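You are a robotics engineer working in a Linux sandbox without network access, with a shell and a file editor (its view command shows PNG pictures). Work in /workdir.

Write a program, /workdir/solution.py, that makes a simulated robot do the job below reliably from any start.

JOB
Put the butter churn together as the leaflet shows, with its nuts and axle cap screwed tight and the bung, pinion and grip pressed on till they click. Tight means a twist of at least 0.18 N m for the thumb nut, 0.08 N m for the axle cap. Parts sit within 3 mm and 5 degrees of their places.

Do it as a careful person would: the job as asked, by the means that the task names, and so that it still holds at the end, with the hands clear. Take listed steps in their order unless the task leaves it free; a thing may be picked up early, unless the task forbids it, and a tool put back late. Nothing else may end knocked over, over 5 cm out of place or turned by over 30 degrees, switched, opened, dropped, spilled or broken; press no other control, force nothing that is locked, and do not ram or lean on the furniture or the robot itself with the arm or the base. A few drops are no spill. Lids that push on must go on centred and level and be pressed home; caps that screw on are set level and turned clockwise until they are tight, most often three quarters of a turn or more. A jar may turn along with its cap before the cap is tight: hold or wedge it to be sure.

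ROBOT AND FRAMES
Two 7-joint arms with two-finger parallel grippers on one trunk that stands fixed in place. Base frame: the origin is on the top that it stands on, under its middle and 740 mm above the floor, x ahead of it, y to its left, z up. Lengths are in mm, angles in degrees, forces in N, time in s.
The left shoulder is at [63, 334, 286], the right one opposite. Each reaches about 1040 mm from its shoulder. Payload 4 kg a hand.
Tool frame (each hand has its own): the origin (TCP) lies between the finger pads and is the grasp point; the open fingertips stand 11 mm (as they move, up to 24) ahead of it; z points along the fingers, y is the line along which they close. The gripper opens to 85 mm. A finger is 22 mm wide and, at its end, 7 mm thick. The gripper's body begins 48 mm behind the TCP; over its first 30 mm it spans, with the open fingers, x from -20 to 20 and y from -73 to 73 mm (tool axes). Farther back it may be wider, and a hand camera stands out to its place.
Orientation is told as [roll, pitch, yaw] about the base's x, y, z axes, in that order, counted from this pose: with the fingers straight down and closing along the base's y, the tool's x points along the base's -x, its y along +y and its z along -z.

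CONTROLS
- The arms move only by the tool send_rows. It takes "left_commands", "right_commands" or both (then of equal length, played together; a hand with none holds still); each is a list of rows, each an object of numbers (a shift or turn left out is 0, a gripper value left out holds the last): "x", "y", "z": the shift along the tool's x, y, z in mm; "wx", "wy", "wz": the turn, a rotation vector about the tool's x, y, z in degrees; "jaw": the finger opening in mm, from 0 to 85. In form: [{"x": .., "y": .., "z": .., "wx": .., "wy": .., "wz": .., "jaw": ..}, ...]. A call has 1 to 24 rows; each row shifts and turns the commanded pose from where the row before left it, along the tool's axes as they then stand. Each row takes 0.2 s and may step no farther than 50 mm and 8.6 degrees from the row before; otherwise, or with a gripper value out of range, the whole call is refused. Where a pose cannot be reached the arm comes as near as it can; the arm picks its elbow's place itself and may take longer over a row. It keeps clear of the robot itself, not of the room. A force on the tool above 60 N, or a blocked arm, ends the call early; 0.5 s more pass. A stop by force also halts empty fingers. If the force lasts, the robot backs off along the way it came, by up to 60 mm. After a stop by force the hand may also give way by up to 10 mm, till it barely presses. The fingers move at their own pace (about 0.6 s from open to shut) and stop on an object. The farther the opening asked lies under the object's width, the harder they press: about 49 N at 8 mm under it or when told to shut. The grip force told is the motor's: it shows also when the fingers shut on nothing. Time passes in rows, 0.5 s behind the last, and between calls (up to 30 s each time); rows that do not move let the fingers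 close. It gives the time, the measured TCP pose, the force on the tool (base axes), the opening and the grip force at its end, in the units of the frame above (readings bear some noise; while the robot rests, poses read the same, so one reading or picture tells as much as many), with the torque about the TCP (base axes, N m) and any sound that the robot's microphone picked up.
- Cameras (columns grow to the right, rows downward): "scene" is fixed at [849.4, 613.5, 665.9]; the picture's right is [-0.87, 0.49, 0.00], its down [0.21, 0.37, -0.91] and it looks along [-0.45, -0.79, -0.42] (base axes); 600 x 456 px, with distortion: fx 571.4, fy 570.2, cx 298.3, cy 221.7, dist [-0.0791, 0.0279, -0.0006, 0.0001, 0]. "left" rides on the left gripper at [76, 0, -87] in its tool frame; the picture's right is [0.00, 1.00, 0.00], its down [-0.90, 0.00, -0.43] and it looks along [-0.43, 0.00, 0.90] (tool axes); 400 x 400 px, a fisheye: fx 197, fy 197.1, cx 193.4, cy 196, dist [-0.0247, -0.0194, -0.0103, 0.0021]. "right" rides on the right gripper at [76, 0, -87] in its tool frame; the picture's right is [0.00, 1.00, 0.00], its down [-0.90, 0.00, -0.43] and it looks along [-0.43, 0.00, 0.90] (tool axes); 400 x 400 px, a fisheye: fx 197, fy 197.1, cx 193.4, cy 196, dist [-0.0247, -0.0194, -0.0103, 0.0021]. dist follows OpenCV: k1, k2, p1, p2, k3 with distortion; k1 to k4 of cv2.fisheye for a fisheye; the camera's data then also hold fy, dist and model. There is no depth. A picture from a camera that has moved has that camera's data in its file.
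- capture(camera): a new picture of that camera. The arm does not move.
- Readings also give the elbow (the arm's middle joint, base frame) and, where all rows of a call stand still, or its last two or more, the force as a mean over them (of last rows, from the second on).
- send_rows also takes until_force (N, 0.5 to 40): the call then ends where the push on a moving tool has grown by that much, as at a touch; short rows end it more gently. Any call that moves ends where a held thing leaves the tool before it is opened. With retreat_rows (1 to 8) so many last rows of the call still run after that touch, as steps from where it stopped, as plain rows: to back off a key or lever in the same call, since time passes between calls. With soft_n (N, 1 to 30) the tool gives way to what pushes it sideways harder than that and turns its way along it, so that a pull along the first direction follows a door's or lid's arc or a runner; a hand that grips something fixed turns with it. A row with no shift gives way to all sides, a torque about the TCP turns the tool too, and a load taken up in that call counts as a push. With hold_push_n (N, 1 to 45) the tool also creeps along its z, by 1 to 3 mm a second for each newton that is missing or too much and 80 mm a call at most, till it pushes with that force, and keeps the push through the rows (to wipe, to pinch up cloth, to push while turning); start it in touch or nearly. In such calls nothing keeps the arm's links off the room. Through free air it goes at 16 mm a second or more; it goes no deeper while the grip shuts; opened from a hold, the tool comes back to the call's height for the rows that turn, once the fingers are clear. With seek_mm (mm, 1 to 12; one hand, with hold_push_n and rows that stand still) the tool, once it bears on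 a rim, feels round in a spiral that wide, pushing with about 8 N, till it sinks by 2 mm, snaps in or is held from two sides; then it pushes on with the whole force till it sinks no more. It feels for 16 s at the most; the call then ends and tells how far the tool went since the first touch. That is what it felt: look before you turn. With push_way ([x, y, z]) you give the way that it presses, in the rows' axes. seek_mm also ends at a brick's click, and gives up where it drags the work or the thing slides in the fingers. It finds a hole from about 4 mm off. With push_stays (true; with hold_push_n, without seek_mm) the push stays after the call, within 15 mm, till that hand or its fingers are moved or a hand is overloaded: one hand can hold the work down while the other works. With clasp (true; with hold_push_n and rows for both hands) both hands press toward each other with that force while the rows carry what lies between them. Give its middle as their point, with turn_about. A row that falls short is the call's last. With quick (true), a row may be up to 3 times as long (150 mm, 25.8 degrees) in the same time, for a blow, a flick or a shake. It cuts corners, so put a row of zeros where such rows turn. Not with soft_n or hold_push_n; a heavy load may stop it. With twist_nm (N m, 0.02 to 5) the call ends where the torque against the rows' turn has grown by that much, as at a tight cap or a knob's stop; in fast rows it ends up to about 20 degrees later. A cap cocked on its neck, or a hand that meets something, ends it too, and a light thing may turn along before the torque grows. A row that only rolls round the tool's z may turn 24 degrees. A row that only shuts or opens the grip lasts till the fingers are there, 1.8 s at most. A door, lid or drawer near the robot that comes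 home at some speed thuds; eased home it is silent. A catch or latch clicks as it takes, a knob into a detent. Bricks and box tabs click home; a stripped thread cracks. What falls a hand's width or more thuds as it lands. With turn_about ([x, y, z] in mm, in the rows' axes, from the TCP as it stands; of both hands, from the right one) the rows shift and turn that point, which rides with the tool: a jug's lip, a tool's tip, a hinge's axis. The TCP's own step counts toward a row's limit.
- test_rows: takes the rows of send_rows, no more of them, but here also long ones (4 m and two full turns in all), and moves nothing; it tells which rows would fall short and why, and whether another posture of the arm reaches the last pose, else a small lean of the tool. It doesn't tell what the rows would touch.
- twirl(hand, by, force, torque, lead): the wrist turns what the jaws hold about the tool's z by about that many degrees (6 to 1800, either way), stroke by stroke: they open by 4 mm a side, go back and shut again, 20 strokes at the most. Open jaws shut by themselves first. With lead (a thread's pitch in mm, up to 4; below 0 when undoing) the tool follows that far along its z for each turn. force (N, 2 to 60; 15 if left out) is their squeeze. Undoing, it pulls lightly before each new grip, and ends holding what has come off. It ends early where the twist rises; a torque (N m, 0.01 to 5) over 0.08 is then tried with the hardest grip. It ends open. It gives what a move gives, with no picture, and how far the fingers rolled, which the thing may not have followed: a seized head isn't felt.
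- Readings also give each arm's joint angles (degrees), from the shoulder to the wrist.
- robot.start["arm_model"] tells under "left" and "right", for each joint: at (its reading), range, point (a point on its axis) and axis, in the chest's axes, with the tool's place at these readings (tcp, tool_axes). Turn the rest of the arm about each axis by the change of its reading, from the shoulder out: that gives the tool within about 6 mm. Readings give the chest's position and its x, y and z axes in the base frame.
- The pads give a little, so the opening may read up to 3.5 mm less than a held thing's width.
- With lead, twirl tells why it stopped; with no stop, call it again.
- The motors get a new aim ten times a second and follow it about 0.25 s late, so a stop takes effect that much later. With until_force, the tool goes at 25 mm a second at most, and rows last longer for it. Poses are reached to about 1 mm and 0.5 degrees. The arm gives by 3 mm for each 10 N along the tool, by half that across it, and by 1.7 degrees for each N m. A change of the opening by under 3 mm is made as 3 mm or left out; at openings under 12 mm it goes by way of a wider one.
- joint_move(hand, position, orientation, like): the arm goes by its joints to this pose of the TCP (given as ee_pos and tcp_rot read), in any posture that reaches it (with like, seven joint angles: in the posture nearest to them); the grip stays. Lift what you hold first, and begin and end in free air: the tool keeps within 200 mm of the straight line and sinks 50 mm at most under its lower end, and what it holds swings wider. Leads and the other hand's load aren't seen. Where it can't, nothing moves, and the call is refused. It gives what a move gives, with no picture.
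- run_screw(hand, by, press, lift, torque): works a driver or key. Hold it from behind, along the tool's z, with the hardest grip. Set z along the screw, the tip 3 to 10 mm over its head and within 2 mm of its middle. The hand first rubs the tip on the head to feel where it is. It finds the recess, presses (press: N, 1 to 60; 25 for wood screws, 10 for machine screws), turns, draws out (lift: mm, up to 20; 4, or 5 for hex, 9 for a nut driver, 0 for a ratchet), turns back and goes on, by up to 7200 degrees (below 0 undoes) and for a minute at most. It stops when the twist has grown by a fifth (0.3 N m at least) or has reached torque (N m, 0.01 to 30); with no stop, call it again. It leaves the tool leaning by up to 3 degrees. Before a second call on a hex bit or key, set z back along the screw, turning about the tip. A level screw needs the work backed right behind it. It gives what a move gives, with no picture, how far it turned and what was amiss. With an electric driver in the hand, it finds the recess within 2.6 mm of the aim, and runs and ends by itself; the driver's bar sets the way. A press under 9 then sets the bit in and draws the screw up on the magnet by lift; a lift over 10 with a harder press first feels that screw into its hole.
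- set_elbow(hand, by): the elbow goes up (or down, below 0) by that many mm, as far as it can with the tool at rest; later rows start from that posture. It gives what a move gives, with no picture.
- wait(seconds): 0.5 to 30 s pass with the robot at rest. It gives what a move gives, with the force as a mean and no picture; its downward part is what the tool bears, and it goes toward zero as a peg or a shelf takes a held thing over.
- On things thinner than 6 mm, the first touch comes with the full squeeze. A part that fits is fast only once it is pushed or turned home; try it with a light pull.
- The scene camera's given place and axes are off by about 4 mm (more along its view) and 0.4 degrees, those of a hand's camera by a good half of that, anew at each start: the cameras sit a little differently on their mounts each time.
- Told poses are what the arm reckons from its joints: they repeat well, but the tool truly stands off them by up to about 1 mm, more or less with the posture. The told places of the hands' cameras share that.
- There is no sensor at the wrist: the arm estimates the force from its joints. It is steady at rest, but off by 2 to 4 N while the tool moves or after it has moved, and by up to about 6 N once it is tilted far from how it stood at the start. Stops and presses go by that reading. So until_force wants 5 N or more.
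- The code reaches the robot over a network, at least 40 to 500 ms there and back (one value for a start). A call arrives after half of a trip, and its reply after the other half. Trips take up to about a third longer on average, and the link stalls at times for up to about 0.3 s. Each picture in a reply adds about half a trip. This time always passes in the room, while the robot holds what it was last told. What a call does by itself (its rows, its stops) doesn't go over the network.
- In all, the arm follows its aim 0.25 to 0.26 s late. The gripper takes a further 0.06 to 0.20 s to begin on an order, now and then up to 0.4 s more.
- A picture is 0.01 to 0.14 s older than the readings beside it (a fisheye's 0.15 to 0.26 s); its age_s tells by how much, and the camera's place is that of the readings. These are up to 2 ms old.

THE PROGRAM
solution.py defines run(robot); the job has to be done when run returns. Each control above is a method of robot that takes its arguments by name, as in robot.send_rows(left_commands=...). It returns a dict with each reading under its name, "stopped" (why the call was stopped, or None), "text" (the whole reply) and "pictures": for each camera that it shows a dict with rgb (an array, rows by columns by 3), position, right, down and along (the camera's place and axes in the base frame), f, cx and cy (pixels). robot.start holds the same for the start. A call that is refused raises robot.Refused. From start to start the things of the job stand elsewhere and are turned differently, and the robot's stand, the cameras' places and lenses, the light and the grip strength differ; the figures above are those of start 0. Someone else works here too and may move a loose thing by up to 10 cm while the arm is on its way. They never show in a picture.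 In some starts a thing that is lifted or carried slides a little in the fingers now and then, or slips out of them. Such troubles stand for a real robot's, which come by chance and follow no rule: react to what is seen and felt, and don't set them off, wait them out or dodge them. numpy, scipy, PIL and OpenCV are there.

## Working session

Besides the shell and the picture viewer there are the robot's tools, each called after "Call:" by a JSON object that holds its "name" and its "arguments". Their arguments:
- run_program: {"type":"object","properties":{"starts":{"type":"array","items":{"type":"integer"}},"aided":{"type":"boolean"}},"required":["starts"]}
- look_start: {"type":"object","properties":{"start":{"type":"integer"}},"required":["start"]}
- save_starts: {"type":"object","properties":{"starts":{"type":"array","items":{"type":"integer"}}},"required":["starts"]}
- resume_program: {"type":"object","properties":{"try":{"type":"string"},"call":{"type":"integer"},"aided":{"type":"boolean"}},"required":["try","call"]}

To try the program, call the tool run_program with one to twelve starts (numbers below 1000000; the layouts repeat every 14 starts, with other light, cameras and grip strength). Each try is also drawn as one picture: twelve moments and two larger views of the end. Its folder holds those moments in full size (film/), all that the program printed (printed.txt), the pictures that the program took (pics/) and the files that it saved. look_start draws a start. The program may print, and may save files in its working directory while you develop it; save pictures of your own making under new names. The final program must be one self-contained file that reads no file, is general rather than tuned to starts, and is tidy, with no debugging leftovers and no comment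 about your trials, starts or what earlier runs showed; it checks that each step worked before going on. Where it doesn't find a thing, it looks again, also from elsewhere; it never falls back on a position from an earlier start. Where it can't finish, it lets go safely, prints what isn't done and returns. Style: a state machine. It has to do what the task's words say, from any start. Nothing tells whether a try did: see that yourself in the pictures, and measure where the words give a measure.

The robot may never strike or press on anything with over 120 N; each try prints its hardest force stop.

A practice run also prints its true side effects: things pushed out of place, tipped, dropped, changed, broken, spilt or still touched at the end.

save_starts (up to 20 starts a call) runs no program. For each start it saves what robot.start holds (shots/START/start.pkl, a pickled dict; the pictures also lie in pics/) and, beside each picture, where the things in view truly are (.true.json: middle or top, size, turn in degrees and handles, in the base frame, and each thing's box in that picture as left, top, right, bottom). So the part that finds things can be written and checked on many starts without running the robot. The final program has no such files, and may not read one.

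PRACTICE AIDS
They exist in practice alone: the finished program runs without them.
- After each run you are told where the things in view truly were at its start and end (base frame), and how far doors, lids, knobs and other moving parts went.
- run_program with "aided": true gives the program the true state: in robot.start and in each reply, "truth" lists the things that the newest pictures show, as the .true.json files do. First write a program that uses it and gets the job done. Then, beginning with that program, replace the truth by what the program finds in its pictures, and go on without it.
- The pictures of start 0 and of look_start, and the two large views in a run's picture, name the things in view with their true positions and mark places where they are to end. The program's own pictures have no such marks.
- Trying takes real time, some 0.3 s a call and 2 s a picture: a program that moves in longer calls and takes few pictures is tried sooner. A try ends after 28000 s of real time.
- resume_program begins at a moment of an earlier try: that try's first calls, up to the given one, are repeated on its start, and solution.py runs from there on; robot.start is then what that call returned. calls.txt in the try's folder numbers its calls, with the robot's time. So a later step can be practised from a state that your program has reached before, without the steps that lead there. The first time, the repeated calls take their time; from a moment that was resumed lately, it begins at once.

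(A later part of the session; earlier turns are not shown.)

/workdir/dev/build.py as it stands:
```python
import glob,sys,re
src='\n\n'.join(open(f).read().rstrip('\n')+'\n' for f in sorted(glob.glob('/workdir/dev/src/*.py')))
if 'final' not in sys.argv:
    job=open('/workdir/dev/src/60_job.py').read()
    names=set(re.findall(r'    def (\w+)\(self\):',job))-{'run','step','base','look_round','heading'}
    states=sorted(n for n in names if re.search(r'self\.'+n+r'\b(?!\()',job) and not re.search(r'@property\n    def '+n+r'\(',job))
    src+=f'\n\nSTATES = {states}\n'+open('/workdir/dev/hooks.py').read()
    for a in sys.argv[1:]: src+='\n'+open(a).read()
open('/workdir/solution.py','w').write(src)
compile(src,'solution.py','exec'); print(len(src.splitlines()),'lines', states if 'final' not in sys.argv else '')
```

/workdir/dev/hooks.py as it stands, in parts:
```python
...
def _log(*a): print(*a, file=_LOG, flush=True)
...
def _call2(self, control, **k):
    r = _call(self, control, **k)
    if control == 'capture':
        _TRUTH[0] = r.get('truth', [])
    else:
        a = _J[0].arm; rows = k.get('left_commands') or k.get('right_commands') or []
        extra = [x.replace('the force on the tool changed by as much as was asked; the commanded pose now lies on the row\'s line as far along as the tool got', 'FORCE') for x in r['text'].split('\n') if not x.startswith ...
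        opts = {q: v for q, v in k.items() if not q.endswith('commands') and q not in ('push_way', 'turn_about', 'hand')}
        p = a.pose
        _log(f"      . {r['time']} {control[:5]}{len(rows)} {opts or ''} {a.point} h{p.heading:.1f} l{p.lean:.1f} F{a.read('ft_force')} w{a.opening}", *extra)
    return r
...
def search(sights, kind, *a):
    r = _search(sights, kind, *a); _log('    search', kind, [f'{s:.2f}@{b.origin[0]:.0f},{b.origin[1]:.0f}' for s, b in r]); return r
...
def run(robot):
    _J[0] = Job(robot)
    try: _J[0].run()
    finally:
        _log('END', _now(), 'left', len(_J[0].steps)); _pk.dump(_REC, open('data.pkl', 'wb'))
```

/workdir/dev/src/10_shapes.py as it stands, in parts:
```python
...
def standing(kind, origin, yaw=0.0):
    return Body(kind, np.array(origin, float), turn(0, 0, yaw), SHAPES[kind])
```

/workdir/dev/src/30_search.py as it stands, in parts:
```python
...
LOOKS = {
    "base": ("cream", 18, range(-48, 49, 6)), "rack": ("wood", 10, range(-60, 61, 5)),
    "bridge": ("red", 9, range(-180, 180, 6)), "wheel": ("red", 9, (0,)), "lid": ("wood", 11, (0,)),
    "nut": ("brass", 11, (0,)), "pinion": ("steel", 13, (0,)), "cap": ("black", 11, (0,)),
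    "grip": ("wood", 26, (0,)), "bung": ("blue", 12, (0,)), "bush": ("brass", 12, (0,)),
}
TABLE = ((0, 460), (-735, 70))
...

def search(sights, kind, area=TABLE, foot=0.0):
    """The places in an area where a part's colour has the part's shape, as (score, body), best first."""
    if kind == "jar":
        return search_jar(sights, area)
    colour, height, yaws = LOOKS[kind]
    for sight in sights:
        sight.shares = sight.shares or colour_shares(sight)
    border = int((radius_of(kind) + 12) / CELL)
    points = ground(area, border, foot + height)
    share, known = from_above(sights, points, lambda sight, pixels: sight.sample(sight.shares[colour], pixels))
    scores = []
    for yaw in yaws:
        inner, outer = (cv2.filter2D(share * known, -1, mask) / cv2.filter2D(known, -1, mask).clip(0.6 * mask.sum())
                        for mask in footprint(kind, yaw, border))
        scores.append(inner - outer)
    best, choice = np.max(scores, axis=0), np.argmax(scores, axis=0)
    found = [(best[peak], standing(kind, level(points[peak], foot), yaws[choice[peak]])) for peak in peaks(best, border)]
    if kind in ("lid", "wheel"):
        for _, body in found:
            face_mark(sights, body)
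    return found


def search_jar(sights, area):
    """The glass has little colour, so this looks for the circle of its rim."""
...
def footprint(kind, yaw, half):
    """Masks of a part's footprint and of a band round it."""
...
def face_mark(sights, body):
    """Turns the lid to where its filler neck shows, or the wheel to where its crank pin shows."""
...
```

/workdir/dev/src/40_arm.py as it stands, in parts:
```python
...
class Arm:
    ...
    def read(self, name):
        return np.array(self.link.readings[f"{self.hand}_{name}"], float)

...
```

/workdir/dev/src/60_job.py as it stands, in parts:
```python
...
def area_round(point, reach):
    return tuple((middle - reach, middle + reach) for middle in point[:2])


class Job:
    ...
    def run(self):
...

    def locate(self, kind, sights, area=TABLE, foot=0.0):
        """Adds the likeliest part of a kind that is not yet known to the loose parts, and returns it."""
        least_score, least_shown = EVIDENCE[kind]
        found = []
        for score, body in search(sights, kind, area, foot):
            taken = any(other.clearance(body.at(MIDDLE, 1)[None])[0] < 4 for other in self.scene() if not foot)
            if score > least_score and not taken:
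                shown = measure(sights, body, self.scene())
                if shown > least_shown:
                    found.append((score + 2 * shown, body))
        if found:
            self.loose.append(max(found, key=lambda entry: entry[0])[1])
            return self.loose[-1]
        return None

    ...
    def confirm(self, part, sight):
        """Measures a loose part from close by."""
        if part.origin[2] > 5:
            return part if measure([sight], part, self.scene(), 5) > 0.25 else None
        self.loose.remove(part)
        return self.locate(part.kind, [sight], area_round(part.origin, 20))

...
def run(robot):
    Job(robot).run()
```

Call:
{"name": "run_program", "arguments": {"starts": [0,5], "aided": true}}

```text
start 0: the program ran to its end; ended at 420 s after 276 calls; force stops 0; side effects: none; picture: runs/017_start0/film.png
truly, at the start (base frame, mm): churn base middle [220.0, -387.0, 96.0], turned 91.0 degrees; churn jar middle [113.0, -218.0, 48.0], turned 88.0 degrees; paddle dasher middle [140.0, -553.0, 85.0], turned 114.0 degrees; churn lid middle [174.0, -90.0, 13.0], turned 79.0 degrees; pillar middle [69.0, -693.0, 70.0], turned 69.0 degrees; pillar middle [88.0, -644.0, 70.0], turned 69.0 degrees; pillar middle [107.0, -596.0, 70.0], turned 69.0 degrees; gear bridge middle [316.0, -607.0, 10.0], turned 108.0 degrees; bearing bush middle [118.0, -684.0, 20.0], turned 69.0 degrees; gear wheel middle [295.0, -230.0, 12.0], turned 90.0 degrees; filler bung middle [137.0, -636.0, 20.0], turned 69.0 degrees; thumb nut middle [431.0, -421.0, 7.0], turned 75.0 degrees; thumb nut middle [379.0, -415.0, 7.0], turned 68.0 degrees; pinion middle [366.0, -334.0, 12.0], turned 91.0 degrees; axle cap middle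 [430.0, -352.0, 10.0], turned 119.0 degrees; crank grip middle [323.0, -146.0, 20.0], turned 58.0 degrees
truly, at the end (base frame, mm): churn base middle [239.0, -392.0, 96.0], turned 83.0 degrees; churn jar middle [250.0, -393.0, 68.0], turned 167.0 degrees; paddle dasher middle [251.0, -391.0, 101.0], turned 178.0 degrees; churn lid middle [251.0, -391.0, 122.0], turned 87.0 degrees; pillar middle [184.0, -386.0, 80.0], turned 152.0 degrees; pillar middle [292.0, -336.0, 80.0], turned 125.0 degrees; pillar middle [278.0, -460.0, 80.0], turned 139.0 degrees; gear bridge middle [262.0, -402.0, 168.0], turned -152.0 degrees; bearing bush middle [118.0, -684.0, 20.0], turned 69.0 degrees; gear wheel middle [295.0, -230.0, 12.0], turned 90.0 degrees; filler bung middle [281.0, -393.0, 131.0], turned 101.0 degrees; thumb nut middle [431.0, -421.0, 7.0], turned 75.0 degrees; thumb nut middle [379.0, -415.0, 7.0], turned 68.0 degrees; pinion middle [366.0, -334.0, 12.0], turned 91.0 degrees; axle cap middle [430.0, -352.0, 10.0], turned 119.0 degrees; crank grip middle [323.0, -146.0, 20.0], turned 58.0 degrees
insert: the bridge stays 23 mm too high
not done: bridge, bush, nut, nut, pinion, wheel, cap, grip

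start 5: the program ran to its end; ended at 510 s after 336 calls; force stops 0; side effects: none; picture: runs/017_start5/film.png
truly, at the start (base frame, mm): churn base middle [210.0, -395.0, 96.0], turned 90.0 degrees; churn jar middle [81.0, -206.0, 48.0], turned 87.0 degrees; paddle dasher middle [109.0, -558.0, 85.0], turned 122.0 degrees; churn lid middle [215.0, -98.0, 13.0], turned 100.0 degrees; pillar middle [61.0, -707.0, 70.0], turned 77.0 degrees; pillar middle [72.0, -656.0, 70.0], turned 77.0 degrees; pillar middle [84.0, -605.0, 70.0], turned 77.0 degrees; gear bridge middle [262.0, -644.0, 10.0], turned 95.0 degrees; bearing bush middle [108.0, -690.0, 20.0], turned 77.0 degrees; gear wheel middle [288.0, -233.0, 12.0], turned 93.0 degrees; filler bung middle [119.0, -640.0, 20.0], turned 77.0 degrees; thumb nut middle [322.0, -525.0, 7.0], turned 87.0 degrees; thumb nut middle [326.0, -356.0, 7.0], turned 64.0 degrees; pinion middle [427.0, -414.0, 12.0], turned 83.0 degrees; axle cap middle [417.0, -327.0, 10.0], turned 103.0 degrees; crank grip middle [369.0, -252.0, 20.0], turned 78.0 degrees
truly, at the end (base frame, mm): churn base middle [235.0, -402.0, 96.0], turned 87.0 degrees; churn jar middle [246.0, -401.0, 68.0], turned 161.0 degrees; paddle dasher middle [247.0, -402.0, 101.0], turned -166.0 degrees; churn lid middle [247.0, -401.0, 122.0], turned 86.0 degrees; pillar middle [180.0, -398.0, 80.0], turned 165.0 degrees; pillar middle [285.0, -342.0, 80.0], turned 163.0 degrees; pillar middle [277.0, -465.0, 80.0], turned 159.0 degrees; gear bridge middle [256.0, -415.0, 170.0], turned -152.0 degrees; bearing bush middle [108.0, -690.0, 20.0], turned 78.0 degrees; gear wheel middle [288.0, -233.0, 12.0], turned 93.0 degrees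; filler bung middle [277.0, -403.0, 131.0], turned 94.0 degrees; thumb nut middle [322.0, -525.0, 7.0], turned 87.0 degrees; thumb nut middle [390.0, -470.0, 7.0], turned 47.0 degrees; pinion middle [427.0, -414.0, 12.0], turned 83.0 degrees; axle cap middle [417.0, -327.0, 10.0], turned 103.0 degrees; crank grip middle [369.0, -252.0, 20.0], turned 78.0 degrees
take: the part is not where it was
insert: the bridge stays 9 mm too high
not done: bridge, bush, nut, nut, pinion, wheel, cap, grip
```

```bash
cd /workdir; cat > dev/S <<'E'
#!/bin/bash
# dev/S run_start [grep pattern]: state-level log
d=$(ls -d /workdir/runs/${1:-}* | tail -1); grep -v '^      \.' $d/log.txt | sed 's/  */ /g; s/\[ /[/g; s/ \]/]/g'
E
chmod +x dev/S; dev/S 017_start0 | cut -c1-170
```

```text
survey jar t=0.0
 look #0 
 look #1 
 look #2 
 look #3 
 look #4 
 search base ['0.78@230,-387', '0.10@4,-625', '0.10@10,-599', '0.06@176,-105']
 fit 0.68/2243 moved [-0.3 0.3 0.] base [229.7 -386.7 0.] y0.3 ERR [-0.3 0.1 0.] dy-0.7
 search wheel ['0.93@296,-231', '0.25@304,-611', '0.23@330,-597', '0.21@332,-571']
 fit 0.63/509 moved [-0.4 -0.3 0.] wheel [295.6 -230.3 0.] y1.5 ERR [0.6 -0.3 0.] dy1.5
 search bridge ['0.91@328,-601', '0.33@342,-535', '0.33@268,-623', '0.32@380,-647']
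 fit 0.62/1054 moved [0.3 0.2 0.] bridge [329.3 -601.8 0.] y18.4 ERR [-1. 0.6 0.] dy0.4
 look #5 
 fit 0.67/628 moved [-0.2 -0. 0.] wheel [295.4 -230.3 0.] y1.5 ERR [0.4 -0.3 0.] dy1.5
 fit 0.65/1301 moved [0.8 -0.8 0.] bridge [330.1 -602.6 0.] y18.4 ERR [-0.2 -0.2 0.] dy0.4
 fit 0.72/2888 moved [-0.1 -0.4 0.] base [229.7 -387.1 0.] y0.6 ERR [-0.3 -0.3 0.] dy-0.4
 mount [-1.01, 0.68, -1.51, 0.03, 0.26, -0.09]
 fit 0.67/628 moved [-0. 0. 0.] wheel [295.4 -230.3 0.] y1.5 ERR [0.4 -0.3 0.] dy1.5
 fit 0.65/1301 moved [0. 0. 0.] bridge [330.1 -602.6 0.] y18.4 ERR [-0.2 -0.2 0.] dy0.4
 fit 0.72/2889 moved [0. 0. 0.] base [229.7 -387.1 0.] y0.6 ERR [-0.3 -0.3 0.] dy-0.4
 mount [-1.05, 0.68, -1.52, 0.03, 0.26, -0.1]
 search rack ['0.58@112,-623', '0.38@174,-47', '0.38@174,-87', '0.37@174,-131']
 fit 0.72/925 moved [0.3 0.2 0.] rack [112.3 -623.8 0.] y-21.6
 search lid ['0.84@176,-89', '0.50@138,-563', '0.35@342,19', '0.29@90,-683']
 fit 0.76/839 moved [-0.6 -0.1 0.] lid [173.4 -89.1 0.] y-14.9 ERR [-0.6 0.9 0.] dy-3.9
 search nut ['0.90@378,-415', '0.82@430,-421', '0.68@114,-689', '0.23@66,-697']
 fit 0.76/249 moved [0.1 -0.5 0.] nut [379.1 -415.5 0.] y0.0 ERR [0.1 -0.5 0.]
 fit 0.74/243 moved [0.2 0.3 0.] nut [432.2 -421.7 0.] y0.0 ERR [1.2 -0.7 0.]
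 search nut ['0.90@378,-415', '0.82@430,-421', '0.68@114,-689', '0.23@66,-697']
 fit 0.74/243 moved [0.2 0.3 0.] nut [432.2 -421.7 0.] y0.0 ERR [1.2 -0.7 0.]
 search pinion ['0.89@366,-335', '0.57@372,65', '0.48@182,67', '0.32@98,-341']
 fit 0.58/207 moved [0.5 0.2 0.] pinion [365.5 -334.8 0.] y0.0 ERR [-0.5 -0.8 0.]
 search cap ['0.76@430,-353', '0.28@16,33', '0.26@42,-15', '0.25@42,5']
 fit 0.76/173 moved [-0.3 0.1 0.] cap [429.7 -351.9 0.] y0.0 ERR [-0.3 0.1 0.]
 search grip ['0.83@324,-145', '0.51@332,-17', '0.47@366,9', '0.46@140,-659']
 fit 0.75/120 moved [-0.4 -0.2 0.] grip [322.6 -145.2 0.] y0.0 ERR [-0.4 0.8 0.]
 cpu 5.8
make_room jar t=35.3
pull_base jar t=35.3
 look #6 
 fit 0.72/696 moved [-0.1 0. 0.] base [229.1 -387.1 0.] y0.5 ERR [-0.9 -0.3 0.] dy-0.5
 look #7 
 fit 0.76/665 moved [0.3 0.6 0.] base [251.7 -387.5 0.] y1.0 ERR [-0.3 0.3 0.] dy0.0
make_room jar t=62.4
next_step jar t=62.4
find jar t=66.8
 look #8 
 look #9 
 look #10 
 fit 0.71/362 moved [-0.4 0.1 0.] wheel [295. -230.2 0.] y0.3 ERR [0. -0.2 0.] dy0.3
 fit 0.67/277 moved [-0.8 -1.6 0.] bridge [329.3 -604.2 0.] y18.4 ERR [-1. -1.8 0.] dy0.4
 fit 0.72/1014 moved [-0.1 -1.4 0.] base [251.6 -389. 0.] y0.6 ERR [-0.4 -1.1 0.] dy-0.4
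 mount [2.69, -2.05, 4.43, -0.12, 0.15, -0.03]
 fit 0.71/362 moved [-0.1 0. 0.] wheel [294.9 -230.1 0.] y0.2 ERR [-0.1 -0.1 0.] dy0.2
 fit 0.67/277 moved [-0.1 0.1 0.] bridge [329.2 -604.1 0.] y18.4 ERR [-1.1 -1.7 0.] dy0.4
 fit 0.72/1013 moved [-0. 0.1 0.] base [251.5 -388.8 0.] y0.6 ERR [-0.5 -1. 0.] dy-0.4
 mount [2.61, -2.16, 4.67, -0.13, 0.16, -0.02]
 search jar ['1.32@116,-217', '0.99@244,-335', '0.99@284,-215', '0.91@200,-97']
 fit 0.58/664 moved [-0.1 -0.3 0.] jar [113.9 -217.3 0.] y0.0 ERR [0.9 0.7 0.]
next_step jar t=81.4
take jar t=81.4
 look #11 
 search jar ['1.39@116,-219']
 fit 0.50/270 moved [-0.6 -1.1 0.] jar [113.3 -218.4 0.] y0.0 ERR [0.3 -0.4 0.]
 look #12 
 search jar ['1.12@113,-218']
 fit 0.58/427 moved [-0. -0.4 0.] jar [113.3 -217.8 0.] y0.0 ERR [0.3 0.2 0.]
carry_jar jar t=96.6
aim jar t=108.6
 look #13 jar [250.5 -389.3 51.2] y84.4 ERR [0.5 -1.3 1.2] TILT 1
 fit 0.70/1123 moved [0. -0.1 0.] base [251. -387.9 0.] y0.9 ERR [-0.9 -0.1 0.] dy-0.1
 fit 0.44/436 moved [-0.3 -0. 0.] jar [250.1 -389.3 51.2] y84.4 ERR [0.1 -1.3 1.2] TILT 1
insert jar t=112.4
release jar t=114.0
check jar t=117.4
 look #14 
 fit 0.74/946 moved [0.2 -0.3 0.] base [251.3 -388.2 0.] y0.6 ERR [-0.7 -0.4 0.] dy-0.4
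 fit 0.37/230 moved [-0.7 0.6 -1.4] jar [250.6 -387.7 18.6] y85.0 ERR [-1.4 0.3 -1.4]
next_step dasher t=118.1
take dasher t=124.3
 look #15 
 fit 0.66/38 moved [0.6 -1.3 0.] dasher [139.7 -553.9 10.] y-21.6 ERR [-0.3 -0.9 0.]
 look #16 
 fit 0.80/58 moved [-0.1 0.2 0.] dasher [139.6 -552.5 10.] y-21.6 ERR [-0.4 0.5 0.]
carry dasher t=137.5
aim dasher t=142.8
 look #17 dasher [251.1 -387.1 136.2] y48.9 ERR [-0.9 0.9 0.2]
 fit 0.72/380 moved [0.1 -0.1 0.] base [251.8 -387.3 0.] y1.0 ERR [-0.2 0.5 0.] dy0.0
 fit 0.49/43 moved [0.7 0. 0.] dasher [251.8 -387.1 136.2] y48.9 ERR [-0.2 0.9 0.2]
insert dasher t=145.5
release dasher t=154.6
check dasher t=157.1
 look #18 
 fit 0.69/718 moved [-0.3 -0.2 0.] base [251.5 -387.6 0.] y1.1 ERR [-0.5 0.3 0.] dy0.1
 fit 0.57/54 moved [0.6 -0.5 -0.] dasher [251.4 -387.5 26.] y49.6 ERR [-0.6 0.5 -0.]
next_step lid t=157.9
take lid t=157.9
 look #19 
 search lid ['0.86@175,-89']
 fit 0.87/212 moved [-0. 0.1 0.] lid [173.4 -90. 0.] y-11.2 ERR [-0.6 0. 0.] dy-0.2
 look #20 
 search lid ['0.82@175,-90']
 fit 0.71/397 moved [-0. -0. 0.] lid [173.4 -90. 0.] y-11.3 ERR [-0.6 0. 0.] dy-0.3
carry lid t=173.6
aim lid t=178.7
 look #21 lid [251.6 -387.2 196.9] y1.4 ERR [-0.4 -0.2 -0.1] dy-0.6
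 fit 0.82/408 moved [0.1 0. 0.] base [251.6 -387.5 0.] y1.2 ERR [-0.4 0.3 0.] dy0.2
 fit 0.64/421 moved [0.1 0. 0.] lid [251.7 -387.2 196.9] y1.4 ERR [-0.3 -0.2 -0.1] dy-0.6
insert lid t=182.2
release lid t=189.6
check lid t=191.7
 look #22 
 fit 0.76/774 moved [-0.1 0.1 0.] base [251.5 -387.4 0.] y0.9 ERR [-0.5 0.4 0.] dy-0.1
 fit 0.72/381 moved [1. 0.1 0.8] lid [252.5 -387.2 109.8] y1.7 ERR [-0.5 -0.2 0.8] dy-0.3
next_step bung t=192.5
take bung t=192.5
 look #23 
 fit 0.81/33 moved [-0.1 -0. 0.] bung [137. -635.9 11.] y-21.6 ERR [0. 0.1 0.]
 look #24 
 fit 0.71/69 moved [0.1 -0.1 0.] bung [136.5 -636. 11.] y-21.6 ERR [-0.5 0. 0.]
carry bung t=209.0
aim bung t=214.5
 look #25 bung [282.5 -387.1 150.9] y15.1 ERR [0.5 -0.1 -0.1]
 fit 0.74/660 moved [0.3 -0.1 0.] base [250.8 -387.5 0.] y1.0 ERR [-1.2 0.3 0.] dy-0.0
 fit 0.49/43 moved [-0.2 -0. 0.] bung [282.3 -387.1 151.] y15.1 ERR [0.3 -0.1 -0.]
insert bung t=217.2
press bung t=219.0
release bung t=227.9
check bung t=230.2
 look #26 
 fit 0.77/670 moved [0.1 -0.1 0.] base [250.9 -387.6 0.] y0.9 ERR [-1.1 0.2 0.] dy-0.1
 fit 0.74/66 moved [0.1 0. 0.] bung [281.9 -386.5 122.] y15.1 ERR [-0.1 -0.5 0.]
next_step pillar t=231.0
take pillar t=231.0
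 look #27 
 fit 0.66/94 moved [0.1 0.1 0.] pillar [68.9 -692.9 10.] y-21.6 ERR [-0.1 0.1 0.]
 look #28 
 fit 0.60/159 moved [0.5 -0.6 0.] pillar [68.7 -692.9 10.] y-21.6 ERR [-0.3 0.1 0.]
carry pillar t=246.6
aim pillar t=252.0
 look #29 pillar [185.7 -388.9 214.] y68.0 ERR [-0.3 -0.9 0.]
 fit 0.80/230 moved [-0.4 0.2 0.] base [252. -387.4 0.] y0.9 ERR [0. 0.5 0.] dy-0.1
 fit 0.69/155 moved [0.3 0. -0.1] pillar [185.9 -388.9 214.] y68.0 ERR [-0.1 -0.9 -0.]
insert pillar t=254.6
release pillar t=271.9
check pillar t=275.2
 look #30 
 fit 0.74/418 moved [-0.2 0. 0.] base [251.8 -387.3 0.] y0.9 ERR [-0.2 0.5 0.] dy-0.1
 fit 0.62/60 moved [0.1 0.7 -0.2] pillar [185.9 -387.6 19.8] y0.9 ERR [-0.1 0.4 -0.2]
next_step pillar t=276.0
take pillar t=276.0
 look #31 
 fit 0.59/75 moved [0.2 -0.2 0.] pillar [88. -644.2 10.] y-21.6 ERR [0. -0.2 0.]
 look #32 
 fit 0.58/132 moved [-0.1 -0.3 0.] pillar [87.9 -644.4 10.] y-21.6 ERR [-0.1 -0.4 0.]
carry pillar t=291.0
aim pillar t=296.6
 look #33 pillar [287.7 -324.4 185.1] y64.0 ERR [-0.3 0.6 0.1]
 fit 0.68/308 moved [0.3 -0. 0.] base [251.2 -387.4 0.] y1.1 ERR [-0.8 0.5 0.] dy0.1
 fit 0.67/126 moved [-1. -0. 0.] pillar [286.7 -324.4 185.1] y64.0 ERR [-1.3 0.6 0.1]
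insert pillar t=299.3
release pillar t=313.2
check pillar t=315.8
 look #34 
 fit 0.60/367 moved [0.1 0.5 0.] base [251.3 -387.8 0.] y1.5 ERR [-0.7 -0. 0.] dy0.5
 fit 0.61/95 moved [0.1 -0.3 -1.2] pillar [285.7 -324.8 18.8] y1.5 ERR [-1.3 0.2 -1.2]
next_step pillar t=316.5
take pillar t=316.5
 look #35 
 fit 0.66/75 moved [-0.2 0. 0.] pillar [106.8 -595.6 10.] y-21.6 ERR [-0.2 0.4 0.]
 look #36 
 fit 0.54/132 moved [0.1 0.1 0.] pillar [106.9 -595.5 10.] y-21.6 ERR [-0.1 0.5 0.]
carry pillar t=330.4
aim pillar t=335.4
 look #37 pillar [288.2 -450.4 185.1] y60.0 ERR [-0.8 -0.4 0.1]
 fit 0.62/346 moved [-0.5 0.2 0.] base [251.3 -387.2 0.] y1.1 ERR [-0.7 0.7 0.] dy0.1
 fit 0.52/129 moved [-0.3 -0. 0.] pillar [287.9 -450.4 185.1] y60.0 ERR [-1.1 -0.4 0.1]
insert pillar t=338.1
release pillar t=353.9
check pillar t=356.4
 look #38 
 fit 0.61/403 moved [0.5 -0. 0.] base [251.8 -387.2 0.] y1.4 ERR [-0.2 0.6 0.] dy0.4
 fit 0.58/96 moved [-0. -0.2 2.5] pillar [289.4 -448.8 22.5] y1.4 ERR [0.4 0.2 2.5]
next_step bridge t=357.2
take bridge t=357.2
 look #39 
 search bridge ['0.95@329,-602']
 fit 0.79/298 moved [-0.2 -0.3 0.] bridge [330. -602.4 0.] y18.3 ERR [-0.3 -0. 0.] dy0.3
 look #40 
 search bridge ['0.92@330,-600']
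 fit 0.50/622 moved [-0.2 -0.1 0.] bridge [329.7 -602.5 0.] y-101.6 ERR [-0.5 -0.1 0.] dy-119.6
carry bridge t=376.5
aim bridge t=382.1
 look #41 bridge [251.9 -386.7 214.7] y1.5 ERR [0.9 -0.4 0.7] dy-120.5
 fit 0.71/350 moved [0.1 0. 0.] base [251.9 -387.6 0.] y0.9 ERR [-0.1 0.2 0.] dy-0.1
 fit 0.44/668 moved [-1. -0. -0.] bridge [250.9 -386.7 214.7] y1.5 ERR [-0.1 -0.5 0.7] dy-120.5
insert bridge t=384.0
 TROUBLE in insert: the bridge stays 23 mm too high
recover bridge t=414.9
finish bridge t=414.9
END 420.4 left 8
```

```bash
cd /workdir; cat > dev/D <<'E'
#!/bin/bash
# dev/D run_start 'from regex' 'to regex': detailed log between two state lines
d=$(ls -d /workdir/runs/${1:-}* | tail -1); sed -n "/$2/,/$3/p" $d/log.txt | sed 's/  */ /g; s/\[ /[/g; s/ \]/]/g; s/send_//; s/(right hand): //; s/stopped in row/@/; s/until_force/uf/; s/hold_push_n/push/' | tr -d "'{}" | cut -c1-${4:-150}
E
chmod +x dev/D; dev/D 017_start0 '^pull_base' '^make_room'; dev/D 017_start0 '^insert pillar' '^release'; dev/D 017_start0 '^insert bung' '^release'; dev/S 017_start5 | grep -B8 -A12 'TROUBLE in take' | cut -c1-170
```

```text
pull_base jar t=35.3
 . 39.6 4 [266.3 -386.7 239.7] h0.8 l15.1 F[0.2 0.5 0.2] w0.0 right joints allow a turn about the tools z of: [190.0, -160.0]
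 . 40.8 3 [266.2 -386.6 199.7] h0.8 l15.2 F[0.8 0.6 0.9] w0.0 right joints allow a turn about the tools z of: [290.0, -160.0]
 . 41.6 1 [266.2 -386.5 200.] h0.8 l15.1 F[1. 0.6 1.] w0.0 right joints allow a turn about the tools z of: [290.0, -160.0]
 look #6 
 fit 0.72/696 moved [-0.1 0. 0.] base [229.1 -387.1 0.] y0.5 ERR [-0.9 -0.3 0.] dy-0.5
 . 42.5 1 [266.6 -386.4 190.3] h0.3 l15.1 F[0.3 0.4 0.7] w0.0 right joints allow a turn about the tools z of: [290.0, -160.0]
 . 47.9 24 uf: 7.0 [267.7 -386.4 75.4] h0.3 l15.1 F[0.4 -0.1 0.3] w0.0 right joints allow a turn about the tools z of: [290.0, -260.0]
 . 49.1 3 uf: 7.0 [268.1 -386.6 60.5] h0.3 l15.2 F[0.2 0.9 0.5] w0.0 right joints allow a turn about the tools z of: [290.0, -260.0]
 . 49.9 1 [266.4 -387. 58.] h0.8 l15.0 F[-0.5 0.7 1.3] w0.0 right joints allow a turn about the tools z of: [290.0, -260.0]
 . 52.0 8 uf: 7.0 [266.7 -386.9 45.9] h0.8 l15.0 F[0.4 1.4 1.7] w0.0 right joints allow a turn about the tools z of: [280.0, -260.0] @ 8 the force on 
 . 53.1 3 [273.3 -386.3 46.2] h0.6 l15.2 F[-4.8 1.3 1.8] w0.0 right joints allow a turn about the tools z of: [280.0, -260.0]
 . 54.3 3 [275.8 -385.9 47.] h0.7 l16.5 F[-14.5 1.9 6.7] w0.0 right joints allow a turn about the tools z of: [280.0, -260.0]
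 . 55.5 3 [282.9 -385.9 46.5] h0.7 l15.1 F[-18.3 1.4 6.7] w0.0 right joints allow a turn about the tools z of: [280.0, -250.0]
 . 56.7 3 [295. -387.1 46.3] h1.0 l14.7 F[-16. 0.9 4.8] w0.0 right joints allow a turn about the tools z of: [270.0, -250.0]
 . 57.9 3 [290.9 -388.8 48.4] h1.0 l12.9 F[0.2 0. 0.3] w0.0 right joints allow a turn about the tools z of: [280.0, -260.0]
 . 58.6 1 [291.3 -387.3 70.2] h1.0 l14.7 F[-0.3 0.9 -0.2] w0.0 right joints allow a turn about the tools z of: [280.0, -260.0]
 . 60.6 7 [251.9 -386.1 240.6] h0.5 l0.0 F[-0.2 0.5 -0.7] w40.1 right joints allow a turn about the tools z of: [190.0, -260.0]
 . 61.6 2 [251.6 -386.6 239.6] h0.4 l0.3 F[-0.1 1.1 -0.8] w40.1 right joints allow a turn about the tools z of: [190.0, -260.0]
 . 62.4 1 [251.6 -386.6 239.6] h0.4 l0.3 F[-0.3 1.1 -0.8] w40.1 right joints allow a turn about the tools z of: [190.0, -260.0]
 look #7 
 fit 0.76/665 moved [0.3 0.6 0.] base [251.7 -387.5 0.] y1.0 ERR [-0.3 0.3 0.] dy0.0
make_room jar t=62.4
insert pillar t=254.6
 . 260.0 24 uf: 7.0 [189.6 -388.6 267.4] h1.0 l11.7 F[-1. 1.3 0.3] w18.0 right joints allow a turn about the tools z of: [200.0, -190.0]
 . 265.4 24 uf: 7.0 [189.8 -388.2 208.8] h1.0 l11.6 F[0.2 0.9 -0.6] w18.0 right joints allow a turn about the tools z of: [190.0, -160.0]
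 . 270.8 24 uf: 7.0 [189.8 -388.2 150.3] h1.0 l11.7 F[-0.4 0.7 0.1] w18.0 right joints allow a turn about the tools z of: [190.0, -160.0]
 . 271.9 1 uf: 7.0 [189.9 -388.1 150.2] h1.0 l11.6 F[-0.5 1. 0.8] w18.0 right joints allow a turn about the tools z of: [190.0, -160.0] @ 1 the force 
release pillar t=271.9
insert pillar t=299.3
 . 304.6 24 uf: 7.0 [287.3 -324.7 237.] h1.2 l0.0 F[1.3 0.4 -0.2] w17.7 right joints allow a turn about the tools z of: [180.0, -180.0]
 . 310.0 24 uf: 7.0 [286.9 -324.4 176.6] h1.2 l0.0 F[0.6 1. -1.3] w17.7 right joints allow a turn about the tools z of: [170.0, -170.0]
 . 313.2 13 uf: 7.0 [287.1 -324.9 150.2] h1.2 l0.0 F[0.5 1.7 0.] w17.7 right joints allow a turn about the tools z of: [180.0, -180.0] @ 13 the force 
release pillar t=313.2
insert pillar t=338.1
 . 343.4 24 uf: 7.0 [289.3 -449.2 237.] h1.0 l-0.1 F[-0.5 0.5 0.3] w17.3 right joints allow a turn about the tools z of: [200.0, -150.0]
 . 348.8 24 uf: 7.0 [289. -449.2 176.7] h1.1 l0.0 F[-1.6 2.9 1.1] w17.3 right joints allow a turn about the tools z of: [210.0, -140.0]
 . 350.8 13 uf: 7.0 [288.8 -449. 163.6] h1.1 l-0.3 F[-1.6 1.3 -0.2] w17.3 right joints allow a turn about the tools z of: [300.0, -140.0] @ 7 the forc
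 . 352.4 5 push: 8 [288.8 -448.8 155.5] h1.0 l-0.2 F[-2.9 0. 1.2] w17.3 right joints allow a turn about the tools z of: [300.0, -150.0]
 . 353.9 4 uf: 7.0 [288.8 -449.1 149.7] h1.1 l-0.4 F[0.6 1.6 0.4] w17.3 right joints allow a turn about the tools z of: [300.0, -150.0] @ 4 the force 
release pillar t=353.9
insert bung t=217.2
 . 219.0 4 uf: 7.0 [285.4 -385.8 163.2] h0.9 l10.5 F[-0.1 1.7 0.8] w20.4 right joints allow a turn about the tools z of: [290.0, -170.0] @ 4 the force
press bung t=219.0
 . 220.0 2 [285.2 -385.8 163.2] h0.9 l10.5 F[-1. 1.5 3.] w20.4 right joints allow a turn about the tools z of: [290.0, -170.0]
 . 221.0 2 [285.3 -385.8 163.1] h0.9 l10.5 F[-1.9 1.6 8.5] w20.4 right joints allow a turn about the tools z of: [290.0, -170.0]
 . 221.9 2 [285.6 -386.1 162.9] h0.9 l10.5 F[-1.5 1.6 9.8] w20.4 right joints allow a turn about the tools z of: [290.0, -170.0]
 . 222.9 2 [285.5 -386.2 162.5] h0.9 l10.3 F[-0.8 3.2 12.4] w20.4 right joints allow a turn about the tools z of: [290.0, -170.0]
 . 223.9 2 [285.5 -386.3 161.7] h1.0 l10.2 F[-1.5 3.6 16.3] w20.4 right joints allow a turn about the tools z of: [290.0, -170.0]
 . 224.9 2 [285.7 -386.1 160.9] h0.9 l10.3 F[-2.9 1.6 18.] w20.4 right joints allow a turn about the tools z of: [290.0, -170.0]
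 . 225.9 2 [285.4 -386.1 159.5] h0.9 l10.2 F[-2.1 3.4 16.6] w20.4 right joints allow a turn about the tools z of: [290.0, -170.0]
 . 226.9 2 [285.4 -386.1 157.3] h0.9 l10.3 F[-2.3 1.9 16.6] w20.4 right joints allow a turn about the tools z of: [290.0, -170.0] heard: snap
 . 227.9 2 [285.3 -386.1 157.1] h0.9 l10.3 F[-1. 2.5 -0.1] w20.4 right joints allow a turn about the tools z of: [290.0, -170.0]
release bung t=227.9
 fit 0.63/99 moved [0.1 0.5 -0.2] pillar [279.4 -456.8 19.8] y-0.5 ERR [-0.6 -0.8 -0.2]
next_step bridge t=396.6
take bridge t=396.6
 look #41 
 search bridge ['0.94@276,-643']
 fit 0.85/302 moved [-0.5 -0. 0.] bridge [276.7 -642.5 0.] y5.3 ERR [-0.2 0.1 0.] dy0.3
 look #42 
 search bridge []
 TROUBLE in take: the part is not where it was
recover bridge t=406.2
next_step bridge t=409.8
find bridge t=409.8
 look #43 
 look #44 
 look #45 
 look #46 
 look #47 
 search bridge ['0.88@364,-635', '0.34@392,-571', '0.32@304,-645', '0.31@406,-689']
 fit 0.78/1010 moved [-0.4 -0. 0.] bridge [365.6 -635. 0.] y7.3 ERR [-0.3 -0.9 0.] dy0.3
next_step bridge t=430.2
take bridge t=430.2
```

```bash
cd /workdir; ls runs/017_start0 runs/017_start0/pics | head -20; cat runs/017_start0/printed.txt; head -5 runs/017_start0/calls.txt
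```

```text
runs/017_start0:
calls.txt
data.pkl
film
film.png
log.txt
pics
printed.txt
solution.py

runs/017_start0/pics:
000_left.json
000_left.png
000_right.json
000_right.png
000_scene.json
000_scene.png
008_right.json
008_right.png
012_right.json
insert: the bridge stays 23 mm too high
not done: bridge, bush, nut, nut, pinion, wheel, cap, grip
1 4.8 s send_rows
2 5.7 s send_rows
3 9.7 s send_rows
4 10.7 s send_rows
5 11.5 s send_rows
```

```bash
cd /workdir; python3 - <<'E'
p='dev/src/30_search.py'; s=open(p).read()
s=s.replace('''def search(sights, kind, area=TABLE, foot=0.0):
    """The places in an area where a part's colour has the part's shape, as (score, body), best first."""
    if kind == "jar":
        return search_jar(sights, area)
    colour, height, yaws = LOOKS[kind]
''','''def search(sights, kind, area=TABLE, foot=0.0, yaw=None):
    """The places in an area where a part's colour has the part's shape, as (score, body), best first."""
    if kind == "jar":
        return search_jar(sights, area)
    colour, height, yaws = LOOKS[kind]
    yaws = yaws if yaw is None else (yaw,)
''').replace('''    for yaw in yaws:
        inner, outer = (cv2.filter2D(share * known, -1, mask) / cv2.filter2D(known, -1, mask).clip(0.6 * mask.sum())
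                        for mask in footprint(kind, yaw, border))
''','''    for tried in yaws:
        inner, outer = (cv2.filter2D(share * known, -1, mask) / cv2.filter2D(known, -1, mask).clip(0.6 * mask.sum())
                        for mask in footprint(kind, tried, border))
''').replace('''    if kind in ("lid", "wheel"):
        for _, body in found:
            face_mark(sights, body)
''','''    if yaw is None and kind in ("lid", "wheel"):
        for _, body in found:
            face_mark(sights, body)
    if yaw is None and kind == "bridge":  # Its arms are nearly alike: only its edges tell which is the short one.
        found = [(score, standing(kind, body.origin, body.yaw + third)) for score, body in found for third in (0, 120, -120)]
''')
open(p,'w').write(s)
p='dev/src/60_job.py'; s=open(p).read()
s=s.replace('def locate(self, kind, sights, area=TABLE, foot=0.0):','def locate(self, kind, sights, area=TABLE, foot=0.0, yaw=None):').replace('search(sights, kind, area, foot):','search(sights, kind, area, foot, yaw):')
s=s.replace('area_round(part.origin, 20))','area_round(part.origin, 20), yaw=part.yaw)')
open(p,'w').write(s)
p='dev/hooks.py'; s=open(p).read()
s=s.replace("if not x.startswith(('time', 'left_', 'right_', 'chest'))]","if not x.startswith(('time', 'left_', 'right_', 'chest', 'left joints', 'right joints'))]")
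s=s.replace("extra = [x.replace('the force on the tool changed by as much as was asked; the commanded pose now lies on the row\\'s line as far along as the tool got', 'FORCE')","extra = [x.split('the force on the tool changed')[0]")
s=s.replace("""    try: _J[0].run()
    finally:
""","""    try:
        _J[0].run()
        for t in robot.capture(camera='scene').get('truth', []):
            if t['name'] in _NAMES: _log('FINAL', t['name'].split()[-1], *t['centre'][:2], t['foot_top_z'][0], t['yaw'], t['tilt'])
    finally:
""")
open(p,'w').write(s)
E
grep -n "extra = " dev/hooks.py | cut -c1-200
cat > dev/sum.py <<'E'
import glob,sys,re,numpy as np
def unit(a): return np.array([np.cos(np.radians(a)),np.sin(np.radians(a))])
def wrap(a): return (a+180)%360-180
SEAT={'jar':[(0,0,20)],'dasher':[(0,0,26)],'lid':[(0,0,109)],'bung':[(30,0,122)],'pillar':[(-66,0,20),(36,62.35,20),(36,-62.35,20)],'bridge':[(-15,0,140)],'bush':[(0,0,140)],'nut':[(36,62.35,150),(36,-62.35,150)],'pinion':[(0,0,159)],'wheel':[(-66,0,159)],'cap':[(-66,0,178)],'grip':[(-66,35,167)]}
for d in sorted(glob.glob(f'/workdir/runs/{sys.argv[1]}_*'),key=lambda s:int(s.split('start')[-1])):
    L=open(d+'/log.txt').read().splitlines(); st=''; notes={}; tr=[]; fin=[]
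    for l in L:
        if l and l[0]!=' ': st=l.split(' t=')[0]
        if l.startswith('FINAL'): w=l.split(); fin.append((w[1],*map(float,w[2:])))
        if 'TROUBLE' in l: tr.append(st.split()[-1]+':'+l.split('TROUBLE in ')[1][:90])
        if st.startswith('insert') and 'hold_push' in l: notes.setdefault(st.split()[1],[]).append('S' if 'seek' in l else 'W' if 'send_18' in l else 'p')
        if l.startswith('set_aside'): notes.setdefault('aside',[]).append('1')
        if st.startswith('screw') and 'twirl' in l: notes.setdefault('~'+st.split()[1],[]).append(re.search(r'rolled: (-?\d+)',l).group(1)+('!' if 'stopped' in l else '+'))
    for k in notes:
        if k[0]=='~': notes[k]=[str(sum(map(int,x.split('+'))))+' ' for x in ''.join(notes[k]).rstrip('+').split('!') if x]
    print(d.split('/')[-1],L[-1] if L else '',' '.join(f"{k}={''.join(v).strip()}" for k,v in notes.items()))
    for t in tr: print('     ',t)
    b=[f for f in fin if f[0]=='base']
    if b:
        a=b[0][4]-90; o=np.array(b[0][1:3])+10*unit(a); out=[]
        for k,x,y,z,yaw,tilt in fin:
            if k=='base': continue
            p=np.array([(np.array([x,y])-o)@unit(a),(np.array([x,y])-o)@unit(a+90),z]); e=min((p-s for s in SEAT[k]),key=np.linalg.norm); dy=wrap(yaw-90-a) if k in('lid','wheel','bridge') else 0
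            if np.linalg.norm(e)>1.9 or tilt>1 or abs(dy)>2: out.append(f'{k}{np.round(e,1).tolist()}'+(f' dy{dy:.0f}' if dy else '')+(f' tilt{tilt:.0f}' if tilt else '') if np.linalg.norm(e)<25 else k+' away')
        print('      final',len(fin),'seen;',', '.join(out))
E
python3 dev/build.py
```

```text
26:        extra = [x.split('the force on the tool changed')[0] for x in r['text'].split('\n') if not x.startswith(('time', 'left_', 'right_', 'chest', 'left joints', 'right joints'))]
1270 lines ['aim', 'carry', 'carry_jar', 'check', 'find', 'finish', 'insert', 'make_room', 'next_step', 'press', 'pull_base', 'recover', 'release', 'screw', 'set_aside', 'survey', 'take']
```

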